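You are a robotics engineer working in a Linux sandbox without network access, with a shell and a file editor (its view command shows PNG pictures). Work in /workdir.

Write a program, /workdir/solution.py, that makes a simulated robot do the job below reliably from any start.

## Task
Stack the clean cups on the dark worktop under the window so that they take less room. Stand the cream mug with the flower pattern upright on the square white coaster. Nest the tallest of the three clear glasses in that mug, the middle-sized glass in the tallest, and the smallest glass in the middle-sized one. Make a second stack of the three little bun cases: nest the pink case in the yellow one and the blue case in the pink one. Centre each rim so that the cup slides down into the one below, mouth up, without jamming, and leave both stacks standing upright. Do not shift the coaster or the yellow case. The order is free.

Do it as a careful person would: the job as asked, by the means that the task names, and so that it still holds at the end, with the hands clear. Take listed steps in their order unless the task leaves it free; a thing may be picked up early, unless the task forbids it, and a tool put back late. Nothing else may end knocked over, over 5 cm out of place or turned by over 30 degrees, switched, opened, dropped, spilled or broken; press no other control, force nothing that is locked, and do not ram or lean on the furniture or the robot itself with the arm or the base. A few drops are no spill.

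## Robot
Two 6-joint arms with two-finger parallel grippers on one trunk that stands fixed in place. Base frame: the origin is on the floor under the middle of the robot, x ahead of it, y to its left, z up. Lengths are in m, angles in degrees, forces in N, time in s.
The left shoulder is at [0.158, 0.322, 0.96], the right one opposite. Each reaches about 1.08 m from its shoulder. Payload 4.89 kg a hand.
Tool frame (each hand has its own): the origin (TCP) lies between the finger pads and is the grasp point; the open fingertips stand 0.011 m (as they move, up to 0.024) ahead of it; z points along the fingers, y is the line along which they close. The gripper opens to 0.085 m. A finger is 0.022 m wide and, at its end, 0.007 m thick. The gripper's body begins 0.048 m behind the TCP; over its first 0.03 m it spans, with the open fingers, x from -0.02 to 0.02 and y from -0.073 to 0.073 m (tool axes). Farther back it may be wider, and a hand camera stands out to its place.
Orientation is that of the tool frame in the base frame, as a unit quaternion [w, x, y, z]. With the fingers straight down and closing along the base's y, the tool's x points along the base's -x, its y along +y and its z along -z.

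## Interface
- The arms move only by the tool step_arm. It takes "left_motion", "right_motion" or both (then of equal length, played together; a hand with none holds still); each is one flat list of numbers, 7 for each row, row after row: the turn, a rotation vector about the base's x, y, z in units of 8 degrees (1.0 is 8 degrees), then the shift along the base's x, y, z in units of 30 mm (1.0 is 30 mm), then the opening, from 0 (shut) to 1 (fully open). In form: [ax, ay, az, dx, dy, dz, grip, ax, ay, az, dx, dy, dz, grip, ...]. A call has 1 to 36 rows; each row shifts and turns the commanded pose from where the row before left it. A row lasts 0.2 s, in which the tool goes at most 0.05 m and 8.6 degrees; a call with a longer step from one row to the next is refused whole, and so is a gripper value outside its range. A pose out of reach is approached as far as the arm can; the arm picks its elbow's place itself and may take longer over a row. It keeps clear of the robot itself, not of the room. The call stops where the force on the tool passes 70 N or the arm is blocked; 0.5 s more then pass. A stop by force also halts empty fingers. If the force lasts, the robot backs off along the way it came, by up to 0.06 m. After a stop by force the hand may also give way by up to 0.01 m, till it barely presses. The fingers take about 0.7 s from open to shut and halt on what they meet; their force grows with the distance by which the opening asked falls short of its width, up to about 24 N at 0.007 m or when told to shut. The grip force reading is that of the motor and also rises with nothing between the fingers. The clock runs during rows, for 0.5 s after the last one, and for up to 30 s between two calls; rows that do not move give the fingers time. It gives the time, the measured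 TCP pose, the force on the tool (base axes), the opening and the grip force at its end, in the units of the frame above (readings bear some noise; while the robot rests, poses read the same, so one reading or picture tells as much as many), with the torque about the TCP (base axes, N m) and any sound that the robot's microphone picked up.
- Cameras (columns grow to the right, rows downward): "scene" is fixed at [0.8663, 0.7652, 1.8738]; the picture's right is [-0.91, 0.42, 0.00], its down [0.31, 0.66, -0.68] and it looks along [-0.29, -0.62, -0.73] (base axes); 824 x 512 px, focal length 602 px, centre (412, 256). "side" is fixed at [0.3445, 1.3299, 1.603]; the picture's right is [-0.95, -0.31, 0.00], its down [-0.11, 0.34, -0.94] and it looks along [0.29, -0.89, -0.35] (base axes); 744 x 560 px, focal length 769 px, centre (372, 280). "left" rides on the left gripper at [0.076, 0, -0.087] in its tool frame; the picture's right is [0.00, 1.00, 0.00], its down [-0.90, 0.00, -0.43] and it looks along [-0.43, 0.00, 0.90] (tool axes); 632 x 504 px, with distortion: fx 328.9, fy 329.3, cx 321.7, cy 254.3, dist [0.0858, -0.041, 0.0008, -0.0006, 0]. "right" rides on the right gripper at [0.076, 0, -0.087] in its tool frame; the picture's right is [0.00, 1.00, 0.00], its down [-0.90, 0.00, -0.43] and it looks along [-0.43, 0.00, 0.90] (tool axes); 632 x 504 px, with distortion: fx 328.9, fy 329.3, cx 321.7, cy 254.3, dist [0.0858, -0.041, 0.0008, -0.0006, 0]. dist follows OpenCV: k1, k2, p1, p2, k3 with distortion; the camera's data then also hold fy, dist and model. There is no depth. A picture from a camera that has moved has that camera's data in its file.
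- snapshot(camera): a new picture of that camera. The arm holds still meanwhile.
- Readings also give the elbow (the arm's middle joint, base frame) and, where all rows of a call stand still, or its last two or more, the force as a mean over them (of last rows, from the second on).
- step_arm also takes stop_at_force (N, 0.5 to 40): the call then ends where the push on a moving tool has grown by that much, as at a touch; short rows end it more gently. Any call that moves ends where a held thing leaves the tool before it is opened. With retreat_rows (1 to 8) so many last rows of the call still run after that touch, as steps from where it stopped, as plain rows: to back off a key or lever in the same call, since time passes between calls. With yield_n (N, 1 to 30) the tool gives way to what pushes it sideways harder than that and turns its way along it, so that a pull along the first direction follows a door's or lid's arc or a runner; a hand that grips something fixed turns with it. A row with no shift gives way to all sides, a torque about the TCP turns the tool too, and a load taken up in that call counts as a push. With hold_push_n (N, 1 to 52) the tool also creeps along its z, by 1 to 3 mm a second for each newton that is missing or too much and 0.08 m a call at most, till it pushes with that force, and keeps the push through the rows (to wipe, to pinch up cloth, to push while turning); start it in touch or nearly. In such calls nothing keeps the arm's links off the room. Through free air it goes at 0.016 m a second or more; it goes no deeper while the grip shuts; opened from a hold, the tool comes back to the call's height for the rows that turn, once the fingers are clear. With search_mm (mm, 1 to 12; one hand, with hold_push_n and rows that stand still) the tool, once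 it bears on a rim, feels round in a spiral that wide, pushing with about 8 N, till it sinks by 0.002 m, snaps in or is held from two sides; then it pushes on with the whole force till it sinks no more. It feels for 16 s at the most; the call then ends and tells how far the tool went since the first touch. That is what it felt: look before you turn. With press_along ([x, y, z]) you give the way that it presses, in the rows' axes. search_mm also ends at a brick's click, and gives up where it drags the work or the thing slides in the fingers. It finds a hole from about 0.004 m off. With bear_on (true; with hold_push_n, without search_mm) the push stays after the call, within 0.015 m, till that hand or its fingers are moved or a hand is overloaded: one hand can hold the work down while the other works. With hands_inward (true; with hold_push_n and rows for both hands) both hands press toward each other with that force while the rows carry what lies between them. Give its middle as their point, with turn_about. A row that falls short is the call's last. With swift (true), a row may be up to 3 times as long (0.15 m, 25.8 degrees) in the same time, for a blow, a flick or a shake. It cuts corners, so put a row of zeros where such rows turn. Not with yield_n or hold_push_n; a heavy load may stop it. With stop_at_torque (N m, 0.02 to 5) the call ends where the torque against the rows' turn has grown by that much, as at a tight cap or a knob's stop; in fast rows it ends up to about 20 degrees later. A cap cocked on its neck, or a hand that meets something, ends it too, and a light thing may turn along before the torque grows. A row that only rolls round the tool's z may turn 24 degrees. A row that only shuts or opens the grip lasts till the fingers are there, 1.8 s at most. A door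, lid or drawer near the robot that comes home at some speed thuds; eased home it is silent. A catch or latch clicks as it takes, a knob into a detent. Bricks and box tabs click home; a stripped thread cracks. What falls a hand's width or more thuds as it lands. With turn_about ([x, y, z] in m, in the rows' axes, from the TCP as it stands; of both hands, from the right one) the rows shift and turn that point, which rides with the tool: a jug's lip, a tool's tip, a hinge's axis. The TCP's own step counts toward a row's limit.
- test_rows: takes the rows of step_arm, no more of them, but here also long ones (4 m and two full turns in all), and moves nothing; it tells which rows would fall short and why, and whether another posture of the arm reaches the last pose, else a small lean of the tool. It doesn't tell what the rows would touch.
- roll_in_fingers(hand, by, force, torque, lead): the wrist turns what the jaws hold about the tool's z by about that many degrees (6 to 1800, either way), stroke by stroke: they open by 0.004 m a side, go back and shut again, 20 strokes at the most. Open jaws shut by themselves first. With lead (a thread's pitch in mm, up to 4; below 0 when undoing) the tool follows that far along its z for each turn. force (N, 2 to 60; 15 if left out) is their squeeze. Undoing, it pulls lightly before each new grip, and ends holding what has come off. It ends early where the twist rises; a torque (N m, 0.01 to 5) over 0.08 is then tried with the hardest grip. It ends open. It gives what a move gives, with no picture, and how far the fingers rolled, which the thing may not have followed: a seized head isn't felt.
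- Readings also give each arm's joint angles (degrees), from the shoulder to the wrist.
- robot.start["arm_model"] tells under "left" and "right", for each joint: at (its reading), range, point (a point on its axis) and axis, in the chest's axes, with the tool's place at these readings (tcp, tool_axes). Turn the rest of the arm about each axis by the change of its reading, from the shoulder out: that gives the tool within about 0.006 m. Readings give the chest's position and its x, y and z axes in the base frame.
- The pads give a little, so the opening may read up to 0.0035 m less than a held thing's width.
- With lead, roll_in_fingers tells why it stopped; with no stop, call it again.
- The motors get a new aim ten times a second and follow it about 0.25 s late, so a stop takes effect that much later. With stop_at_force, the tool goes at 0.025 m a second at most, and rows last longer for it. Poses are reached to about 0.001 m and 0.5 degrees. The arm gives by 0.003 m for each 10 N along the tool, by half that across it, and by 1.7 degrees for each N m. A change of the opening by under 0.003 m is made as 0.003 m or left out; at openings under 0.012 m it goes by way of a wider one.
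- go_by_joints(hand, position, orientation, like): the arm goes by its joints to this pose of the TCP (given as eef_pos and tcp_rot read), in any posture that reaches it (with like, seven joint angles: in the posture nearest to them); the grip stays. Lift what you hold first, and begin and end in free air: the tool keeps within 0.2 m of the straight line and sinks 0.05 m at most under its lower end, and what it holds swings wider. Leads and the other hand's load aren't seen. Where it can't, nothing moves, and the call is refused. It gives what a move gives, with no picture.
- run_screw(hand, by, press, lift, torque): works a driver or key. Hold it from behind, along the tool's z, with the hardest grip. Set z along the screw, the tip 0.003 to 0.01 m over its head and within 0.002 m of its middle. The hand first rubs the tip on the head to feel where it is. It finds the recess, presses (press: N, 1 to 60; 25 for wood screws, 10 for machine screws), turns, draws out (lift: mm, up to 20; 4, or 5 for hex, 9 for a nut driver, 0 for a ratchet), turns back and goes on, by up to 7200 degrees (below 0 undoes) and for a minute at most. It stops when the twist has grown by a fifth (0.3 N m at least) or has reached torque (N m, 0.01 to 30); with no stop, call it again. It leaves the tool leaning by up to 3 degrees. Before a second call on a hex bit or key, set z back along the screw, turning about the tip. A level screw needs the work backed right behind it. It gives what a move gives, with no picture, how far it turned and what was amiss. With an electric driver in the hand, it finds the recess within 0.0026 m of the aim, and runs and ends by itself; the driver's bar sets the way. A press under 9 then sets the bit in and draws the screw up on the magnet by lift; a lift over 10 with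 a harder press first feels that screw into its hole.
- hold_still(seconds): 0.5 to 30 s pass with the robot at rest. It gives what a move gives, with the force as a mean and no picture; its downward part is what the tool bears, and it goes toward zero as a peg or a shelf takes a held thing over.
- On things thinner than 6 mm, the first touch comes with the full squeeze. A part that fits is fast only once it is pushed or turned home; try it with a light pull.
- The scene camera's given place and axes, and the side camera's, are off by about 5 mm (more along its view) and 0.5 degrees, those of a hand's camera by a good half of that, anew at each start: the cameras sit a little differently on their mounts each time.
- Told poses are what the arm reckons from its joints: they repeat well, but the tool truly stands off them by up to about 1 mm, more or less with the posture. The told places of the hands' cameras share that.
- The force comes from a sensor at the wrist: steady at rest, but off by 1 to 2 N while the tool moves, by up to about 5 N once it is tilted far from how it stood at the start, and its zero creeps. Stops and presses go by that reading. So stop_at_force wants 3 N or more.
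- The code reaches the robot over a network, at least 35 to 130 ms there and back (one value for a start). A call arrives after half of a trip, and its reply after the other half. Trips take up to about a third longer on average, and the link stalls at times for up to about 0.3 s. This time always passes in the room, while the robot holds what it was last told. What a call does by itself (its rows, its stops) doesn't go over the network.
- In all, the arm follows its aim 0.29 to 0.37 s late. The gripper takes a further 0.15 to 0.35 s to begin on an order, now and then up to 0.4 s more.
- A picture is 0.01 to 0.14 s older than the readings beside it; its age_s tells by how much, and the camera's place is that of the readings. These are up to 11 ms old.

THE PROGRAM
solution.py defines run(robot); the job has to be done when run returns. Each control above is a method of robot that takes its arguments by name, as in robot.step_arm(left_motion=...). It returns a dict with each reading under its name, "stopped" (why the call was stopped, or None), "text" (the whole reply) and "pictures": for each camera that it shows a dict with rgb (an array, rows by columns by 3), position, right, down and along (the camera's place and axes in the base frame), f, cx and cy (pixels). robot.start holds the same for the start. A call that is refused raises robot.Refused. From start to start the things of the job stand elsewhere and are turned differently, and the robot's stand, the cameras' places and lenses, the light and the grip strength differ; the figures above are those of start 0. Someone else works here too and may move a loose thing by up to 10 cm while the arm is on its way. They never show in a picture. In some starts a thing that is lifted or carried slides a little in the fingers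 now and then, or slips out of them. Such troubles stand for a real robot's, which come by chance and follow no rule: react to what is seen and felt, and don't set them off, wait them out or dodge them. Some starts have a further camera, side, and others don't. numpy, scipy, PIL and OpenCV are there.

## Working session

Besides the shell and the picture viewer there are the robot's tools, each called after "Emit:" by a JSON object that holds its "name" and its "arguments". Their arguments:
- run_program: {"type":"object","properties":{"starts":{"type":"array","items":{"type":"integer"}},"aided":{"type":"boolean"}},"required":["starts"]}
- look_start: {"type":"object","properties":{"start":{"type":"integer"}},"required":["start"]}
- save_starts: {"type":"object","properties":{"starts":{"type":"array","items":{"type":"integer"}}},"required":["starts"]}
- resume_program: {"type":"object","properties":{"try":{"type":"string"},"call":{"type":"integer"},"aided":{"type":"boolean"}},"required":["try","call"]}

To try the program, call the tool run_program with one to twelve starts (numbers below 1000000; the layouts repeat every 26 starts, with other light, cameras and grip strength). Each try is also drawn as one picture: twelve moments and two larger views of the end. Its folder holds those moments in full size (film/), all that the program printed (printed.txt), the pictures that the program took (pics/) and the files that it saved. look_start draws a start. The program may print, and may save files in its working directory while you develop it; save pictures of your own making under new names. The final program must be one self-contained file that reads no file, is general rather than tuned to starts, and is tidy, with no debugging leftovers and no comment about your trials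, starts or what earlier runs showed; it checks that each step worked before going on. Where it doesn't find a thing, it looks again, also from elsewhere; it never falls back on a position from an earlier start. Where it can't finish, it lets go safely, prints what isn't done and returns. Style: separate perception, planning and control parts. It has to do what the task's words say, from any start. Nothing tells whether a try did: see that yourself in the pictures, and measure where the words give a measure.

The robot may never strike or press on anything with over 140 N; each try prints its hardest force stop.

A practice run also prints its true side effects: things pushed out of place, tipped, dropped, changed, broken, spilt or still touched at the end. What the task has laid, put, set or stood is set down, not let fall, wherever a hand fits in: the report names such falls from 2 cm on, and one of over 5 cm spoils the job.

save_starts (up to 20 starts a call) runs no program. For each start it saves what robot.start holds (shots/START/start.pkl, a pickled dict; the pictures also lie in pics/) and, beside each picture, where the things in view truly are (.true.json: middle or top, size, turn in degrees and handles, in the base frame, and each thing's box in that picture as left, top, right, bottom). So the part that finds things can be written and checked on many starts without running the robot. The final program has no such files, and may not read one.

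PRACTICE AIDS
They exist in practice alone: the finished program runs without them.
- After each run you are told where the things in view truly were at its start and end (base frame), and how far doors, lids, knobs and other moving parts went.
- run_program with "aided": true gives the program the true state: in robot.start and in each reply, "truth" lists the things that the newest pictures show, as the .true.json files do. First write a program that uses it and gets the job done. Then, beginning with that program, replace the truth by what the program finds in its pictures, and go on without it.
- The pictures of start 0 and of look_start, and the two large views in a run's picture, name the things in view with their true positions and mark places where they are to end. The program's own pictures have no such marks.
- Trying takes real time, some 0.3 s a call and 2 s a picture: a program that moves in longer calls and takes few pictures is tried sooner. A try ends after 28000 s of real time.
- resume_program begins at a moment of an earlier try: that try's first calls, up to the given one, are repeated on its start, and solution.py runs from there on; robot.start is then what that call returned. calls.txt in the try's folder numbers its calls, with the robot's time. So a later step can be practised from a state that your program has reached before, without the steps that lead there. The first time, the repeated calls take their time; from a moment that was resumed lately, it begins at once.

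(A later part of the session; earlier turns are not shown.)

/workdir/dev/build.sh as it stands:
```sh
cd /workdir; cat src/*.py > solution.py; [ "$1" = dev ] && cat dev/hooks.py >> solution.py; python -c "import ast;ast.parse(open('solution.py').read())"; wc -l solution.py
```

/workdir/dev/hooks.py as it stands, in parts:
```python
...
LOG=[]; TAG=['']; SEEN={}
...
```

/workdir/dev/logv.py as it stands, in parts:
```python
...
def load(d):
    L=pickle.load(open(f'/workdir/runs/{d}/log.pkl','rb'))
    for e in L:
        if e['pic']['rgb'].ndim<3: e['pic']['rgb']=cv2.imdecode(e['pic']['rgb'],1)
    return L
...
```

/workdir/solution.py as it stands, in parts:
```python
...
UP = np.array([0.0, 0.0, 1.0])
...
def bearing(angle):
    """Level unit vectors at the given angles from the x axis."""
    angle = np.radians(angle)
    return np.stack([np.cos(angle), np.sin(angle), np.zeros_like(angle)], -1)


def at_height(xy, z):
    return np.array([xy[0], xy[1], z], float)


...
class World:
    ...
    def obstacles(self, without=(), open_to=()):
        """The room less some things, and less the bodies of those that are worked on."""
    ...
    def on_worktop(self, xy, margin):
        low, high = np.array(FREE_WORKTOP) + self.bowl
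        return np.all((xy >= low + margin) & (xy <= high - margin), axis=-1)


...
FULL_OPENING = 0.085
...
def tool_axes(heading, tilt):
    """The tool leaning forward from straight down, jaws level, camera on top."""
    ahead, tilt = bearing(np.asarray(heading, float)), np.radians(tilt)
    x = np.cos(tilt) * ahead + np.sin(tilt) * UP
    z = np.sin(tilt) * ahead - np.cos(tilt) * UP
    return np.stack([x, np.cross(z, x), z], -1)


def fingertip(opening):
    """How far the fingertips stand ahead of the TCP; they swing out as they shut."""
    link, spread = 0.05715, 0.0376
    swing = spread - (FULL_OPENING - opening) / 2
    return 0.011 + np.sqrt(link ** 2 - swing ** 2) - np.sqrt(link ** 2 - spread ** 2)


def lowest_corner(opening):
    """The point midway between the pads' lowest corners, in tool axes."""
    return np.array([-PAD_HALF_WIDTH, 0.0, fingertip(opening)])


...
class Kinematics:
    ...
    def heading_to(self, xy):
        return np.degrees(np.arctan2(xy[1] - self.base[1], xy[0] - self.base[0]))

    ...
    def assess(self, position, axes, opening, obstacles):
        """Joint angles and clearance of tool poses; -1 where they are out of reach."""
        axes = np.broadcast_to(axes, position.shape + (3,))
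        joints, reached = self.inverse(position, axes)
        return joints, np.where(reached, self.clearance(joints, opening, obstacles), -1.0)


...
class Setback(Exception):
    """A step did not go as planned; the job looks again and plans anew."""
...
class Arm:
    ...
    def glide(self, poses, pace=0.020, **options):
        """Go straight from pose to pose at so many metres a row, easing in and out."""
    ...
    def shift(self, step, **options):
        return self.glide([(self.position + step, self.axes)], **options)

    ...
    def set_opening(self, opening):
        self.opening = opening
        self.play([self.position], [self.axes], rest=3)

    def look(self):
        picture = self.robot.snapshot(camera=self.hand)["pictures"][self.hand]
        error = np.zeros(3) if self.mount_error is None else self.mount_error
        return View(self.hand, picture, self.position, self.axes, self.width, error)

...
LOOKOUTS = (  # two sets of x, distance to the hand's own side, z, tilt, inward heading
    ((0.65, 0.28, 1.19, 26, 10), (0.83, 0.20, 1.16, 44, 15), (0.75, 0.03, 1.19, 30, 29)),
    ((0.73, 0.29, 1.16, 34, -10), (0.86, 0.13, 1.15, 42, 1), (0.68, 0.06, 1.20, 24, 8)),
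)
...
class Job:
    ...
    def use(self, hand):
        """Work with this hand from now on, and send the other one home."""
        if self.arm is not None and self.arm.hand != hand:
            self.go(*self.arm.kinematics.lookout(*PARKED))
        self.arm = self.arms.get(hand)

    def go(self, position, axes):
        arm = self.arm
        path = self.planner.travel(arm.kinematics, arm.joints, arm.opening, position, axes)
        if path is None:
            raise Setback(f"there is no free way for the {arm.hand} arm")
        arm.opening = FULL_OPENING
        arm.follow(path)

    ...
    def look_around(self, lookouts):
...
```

View /workdir/dev/z.jpg

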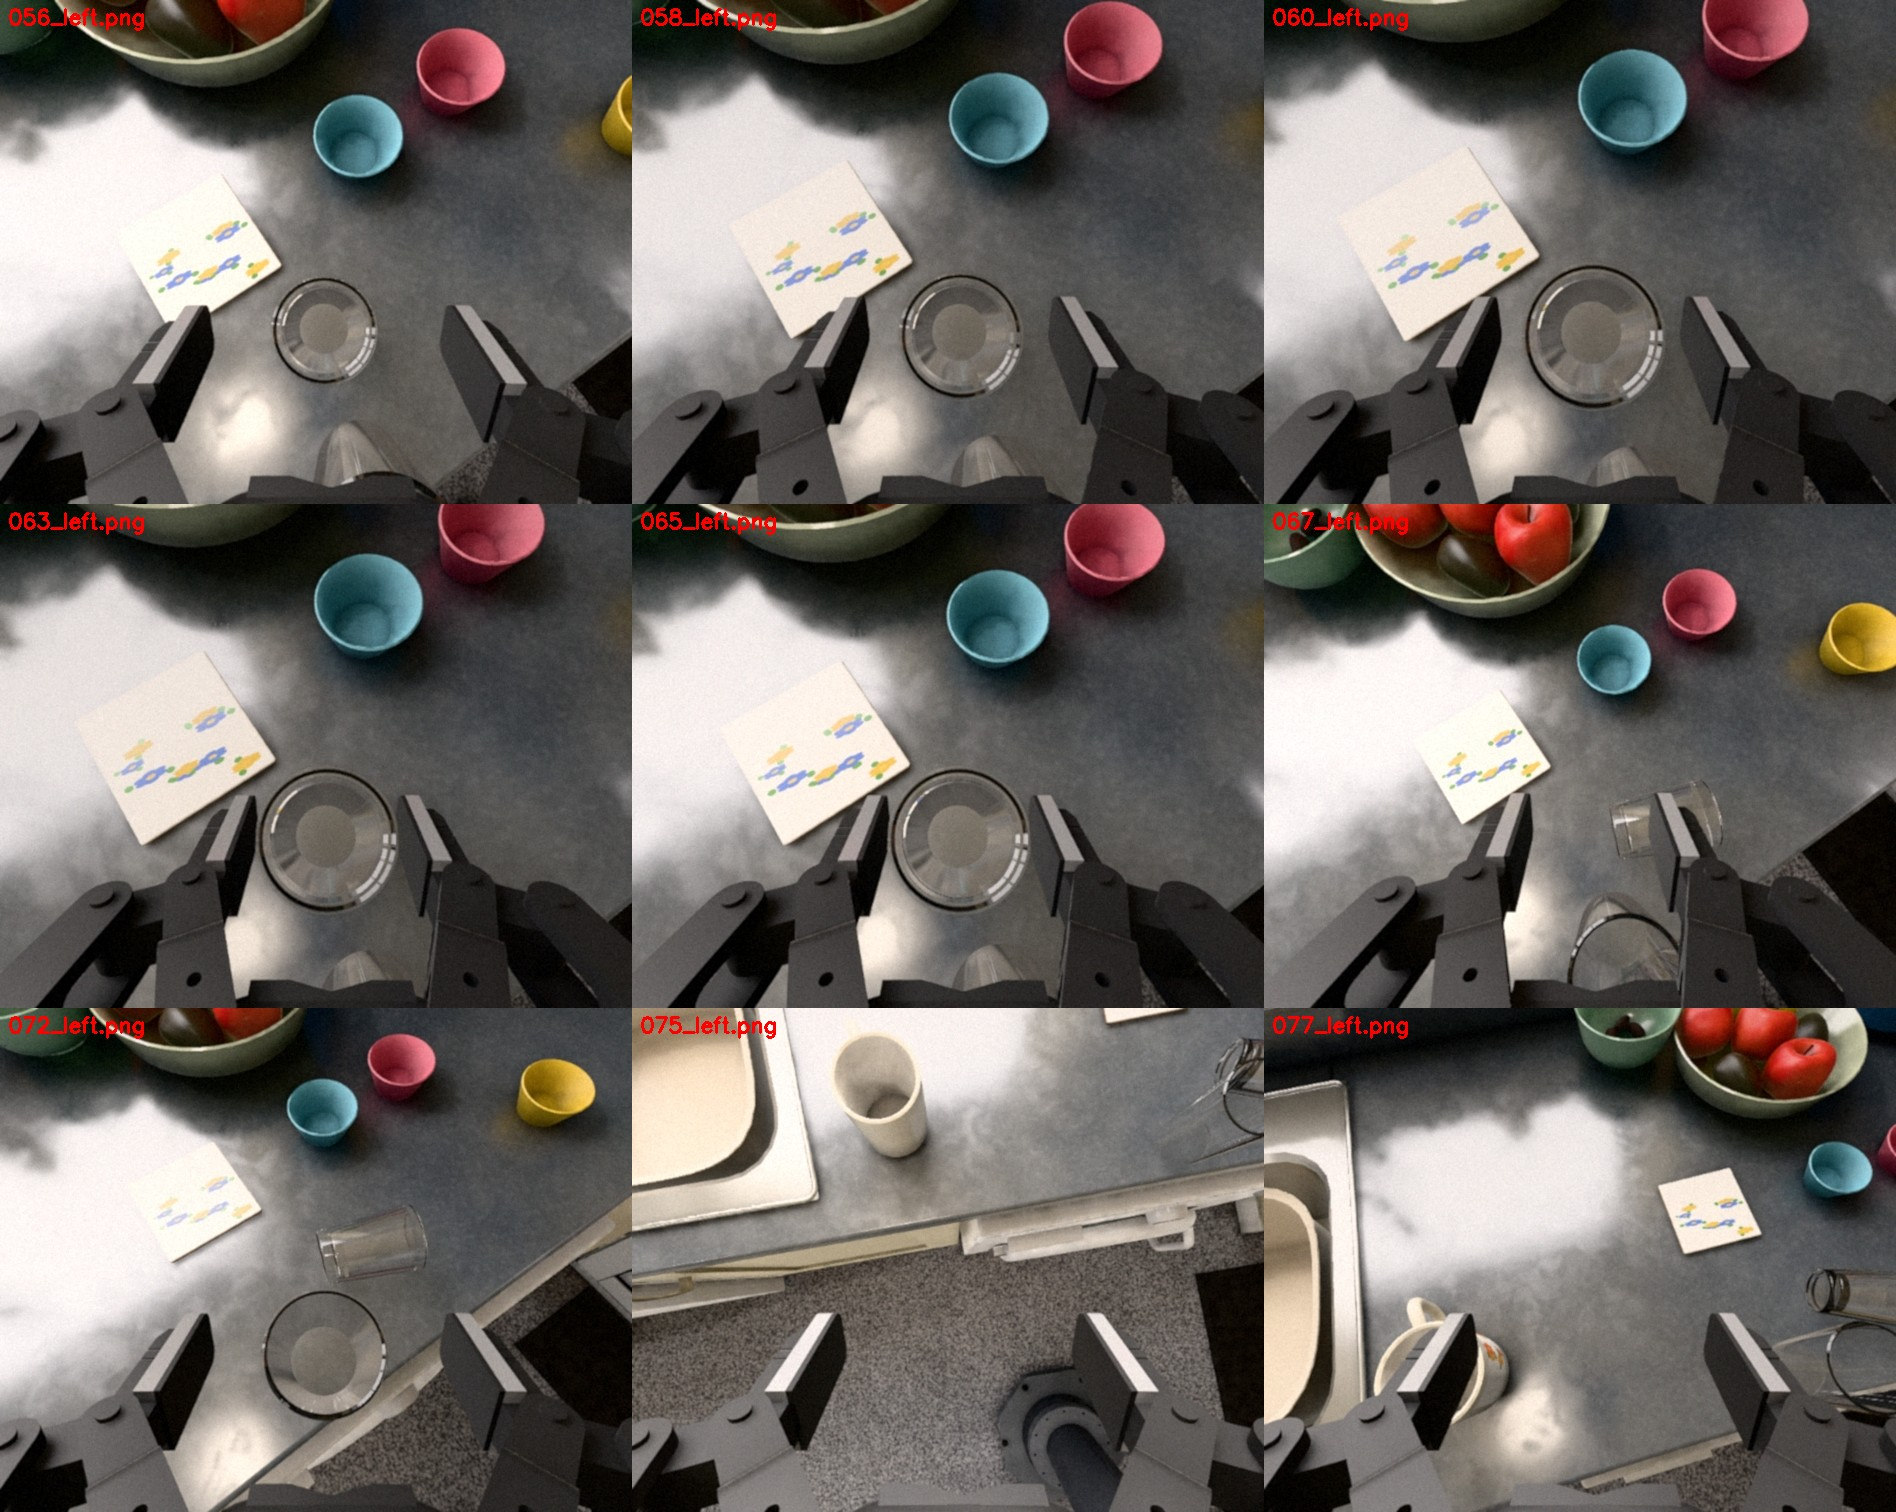

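```bash
cd /workdir; cat > dev/topple.py <<'EOF'

# ---- development only: push a glass over, to practise standing it up
import zlib
def topple(job,cup,rs):
    W=job.world; opts=[]
    for arm in job.arms.values():
        k=arm.kinematics
        for d in np.arange(0,360,10.):
            u=bearing(d); land=cup.xy+np.outer([.04,.075,.11],u[:2])
            posts=W.obstacles(without=cup.stack).posts
            room=(np.linalg.norm(land[:,None]-posts[:,:2],axis=-1)-posts[:,2]).min()-cup.shape.width/2
            if room<.003 or not W.on_worktop(land,.07).all(): continue
            for sw in(-25,25):
                ax=tool_axes(k.heading_to(cup.xy)+sw,25)
                tip=cup.mouth-.012*UP; back=cup.shape.width/2+.026
                pts=np.array([tip-back*u+.06*UP,tip-back*u,tip+(.62*cup.shape.height-cup.shape.width/2-.012)*u])-ax@lowest_corner(0.)*[0,0,1]-ax[:,2]*fingertip(0.)*[1,1,0]
                j,c=k.assess(pts,ax,0.,W.obstacles(without=cup.stack))
                if c.min()>.008 and j[:,3].min()>25 and len(set(np.sign(j[:,6])))==1: opts.append((arm,pts,ax,d))
    if not opts: return False
    arm,pts,ax,d=opts[rs.randint(len(opts))]
    job.use(arm.hand); job.go(pts[0],ax); arm.set_opening(0.)
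    arm.glide([(pts[1],ax)]); arm.glide([(pts[2],ax)],pace=.012); arm.shift(.07*UP); arm.set_opening(FULL_OPENING)
    print(f'  [{arm.robot.n}/{len(LOG)}] pushed',cup.name,'toward',d)
    return True
_tr=Job.transfer
STATE={}
def tr(job,plan):
    if 'rs' not in STATE:
        STATE['rs']=rs=np.random.RandomState(zlib.crc32(job.arms['left'].robot.start['pictures']['scene']['rgb'].tobytes())%2**31)
        STATE['who']=['small glass','middle glass','tall glass'][rs.randint(3)]
    if plan.cup.name==STATE['who'] and not STATE.get('done'):
        STATE['done']=1
        if topple(job,plan.cup,STATE['rs']):
            job.bound[plan.cup]=plan.support
            if COLLECT: collect(job,plan.cup)
            job.lose(plan.cup,plan.cup.xy)
            raise Setback('pushed over for practice')
        STATE['done']=0; STATE['who']={'small glass':'middle glass','middle glass':'tall glass'}.get(STATE['who'])
    return _tr(job,plan)
Job.transfer=tr
def collect(job,cup):
    home=cup.xy.copy(); TAG[0]='fallen:'+cup.name
    for lo in LOOKOUTS: job.look_around(lo)
    name={'tall glass':'tumbler','middle glass':'juice glass','small glass':'sherry glass'}[cup.name]
    o=[o for e in LOG[-12:] for o in e['truth'] if o['name']==name and 'centre' in o][-1]; print('  lies',o)
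    TAG[0]='above:'+cup.name
    for xy,z,sw in((home,1.12,20),(np.array(o['centre'][:2]),1.05,-20),(np.array(o['centre'][:2]),1.02,25)):
        arm=job.arms['left' if xy[1]>0 else 'right']; ax=tool_axes(arm.kinematics.heading_to(xy)+sw,38)
        try: job.use(arm.hand); job.go(at_height(xy,z),ax); arm.look()
        except Setback as e: print('  ',e)
    raise SystemExit
COLLECT=True
_run=run
def run(robot):
    try: _run(robot)
    except SystemExit: pass
EOF
sh dev/build.sh dev; cat dev/topple.py >> solution.py; python -c "import solution"; python - <<'EOF'
import pickle,glob
s=pickle.load(open(sorted(glob.glob('/workdir/shots/*/start.pkl'))[0],'rb'))
print(s['arm_model']['left']['range']); print(s['arm_model']['right']['range'])
EOF
```

```text
1543 solution.py
[[-170.0, 170.0], [-95.0, 112.0], [0.0, 0.0], [2.0, 164.0], [-66.0, 273.0], [-170.0, 170.0], [-175.0, 175.0]]
[[-170.0, 170.0], [-95.0, 112.0], [0.0, 0.0], [2.0, 164.0], [-66.0, 273.0], [-170.0, 170.0], [-175.0, 175.0]]
```

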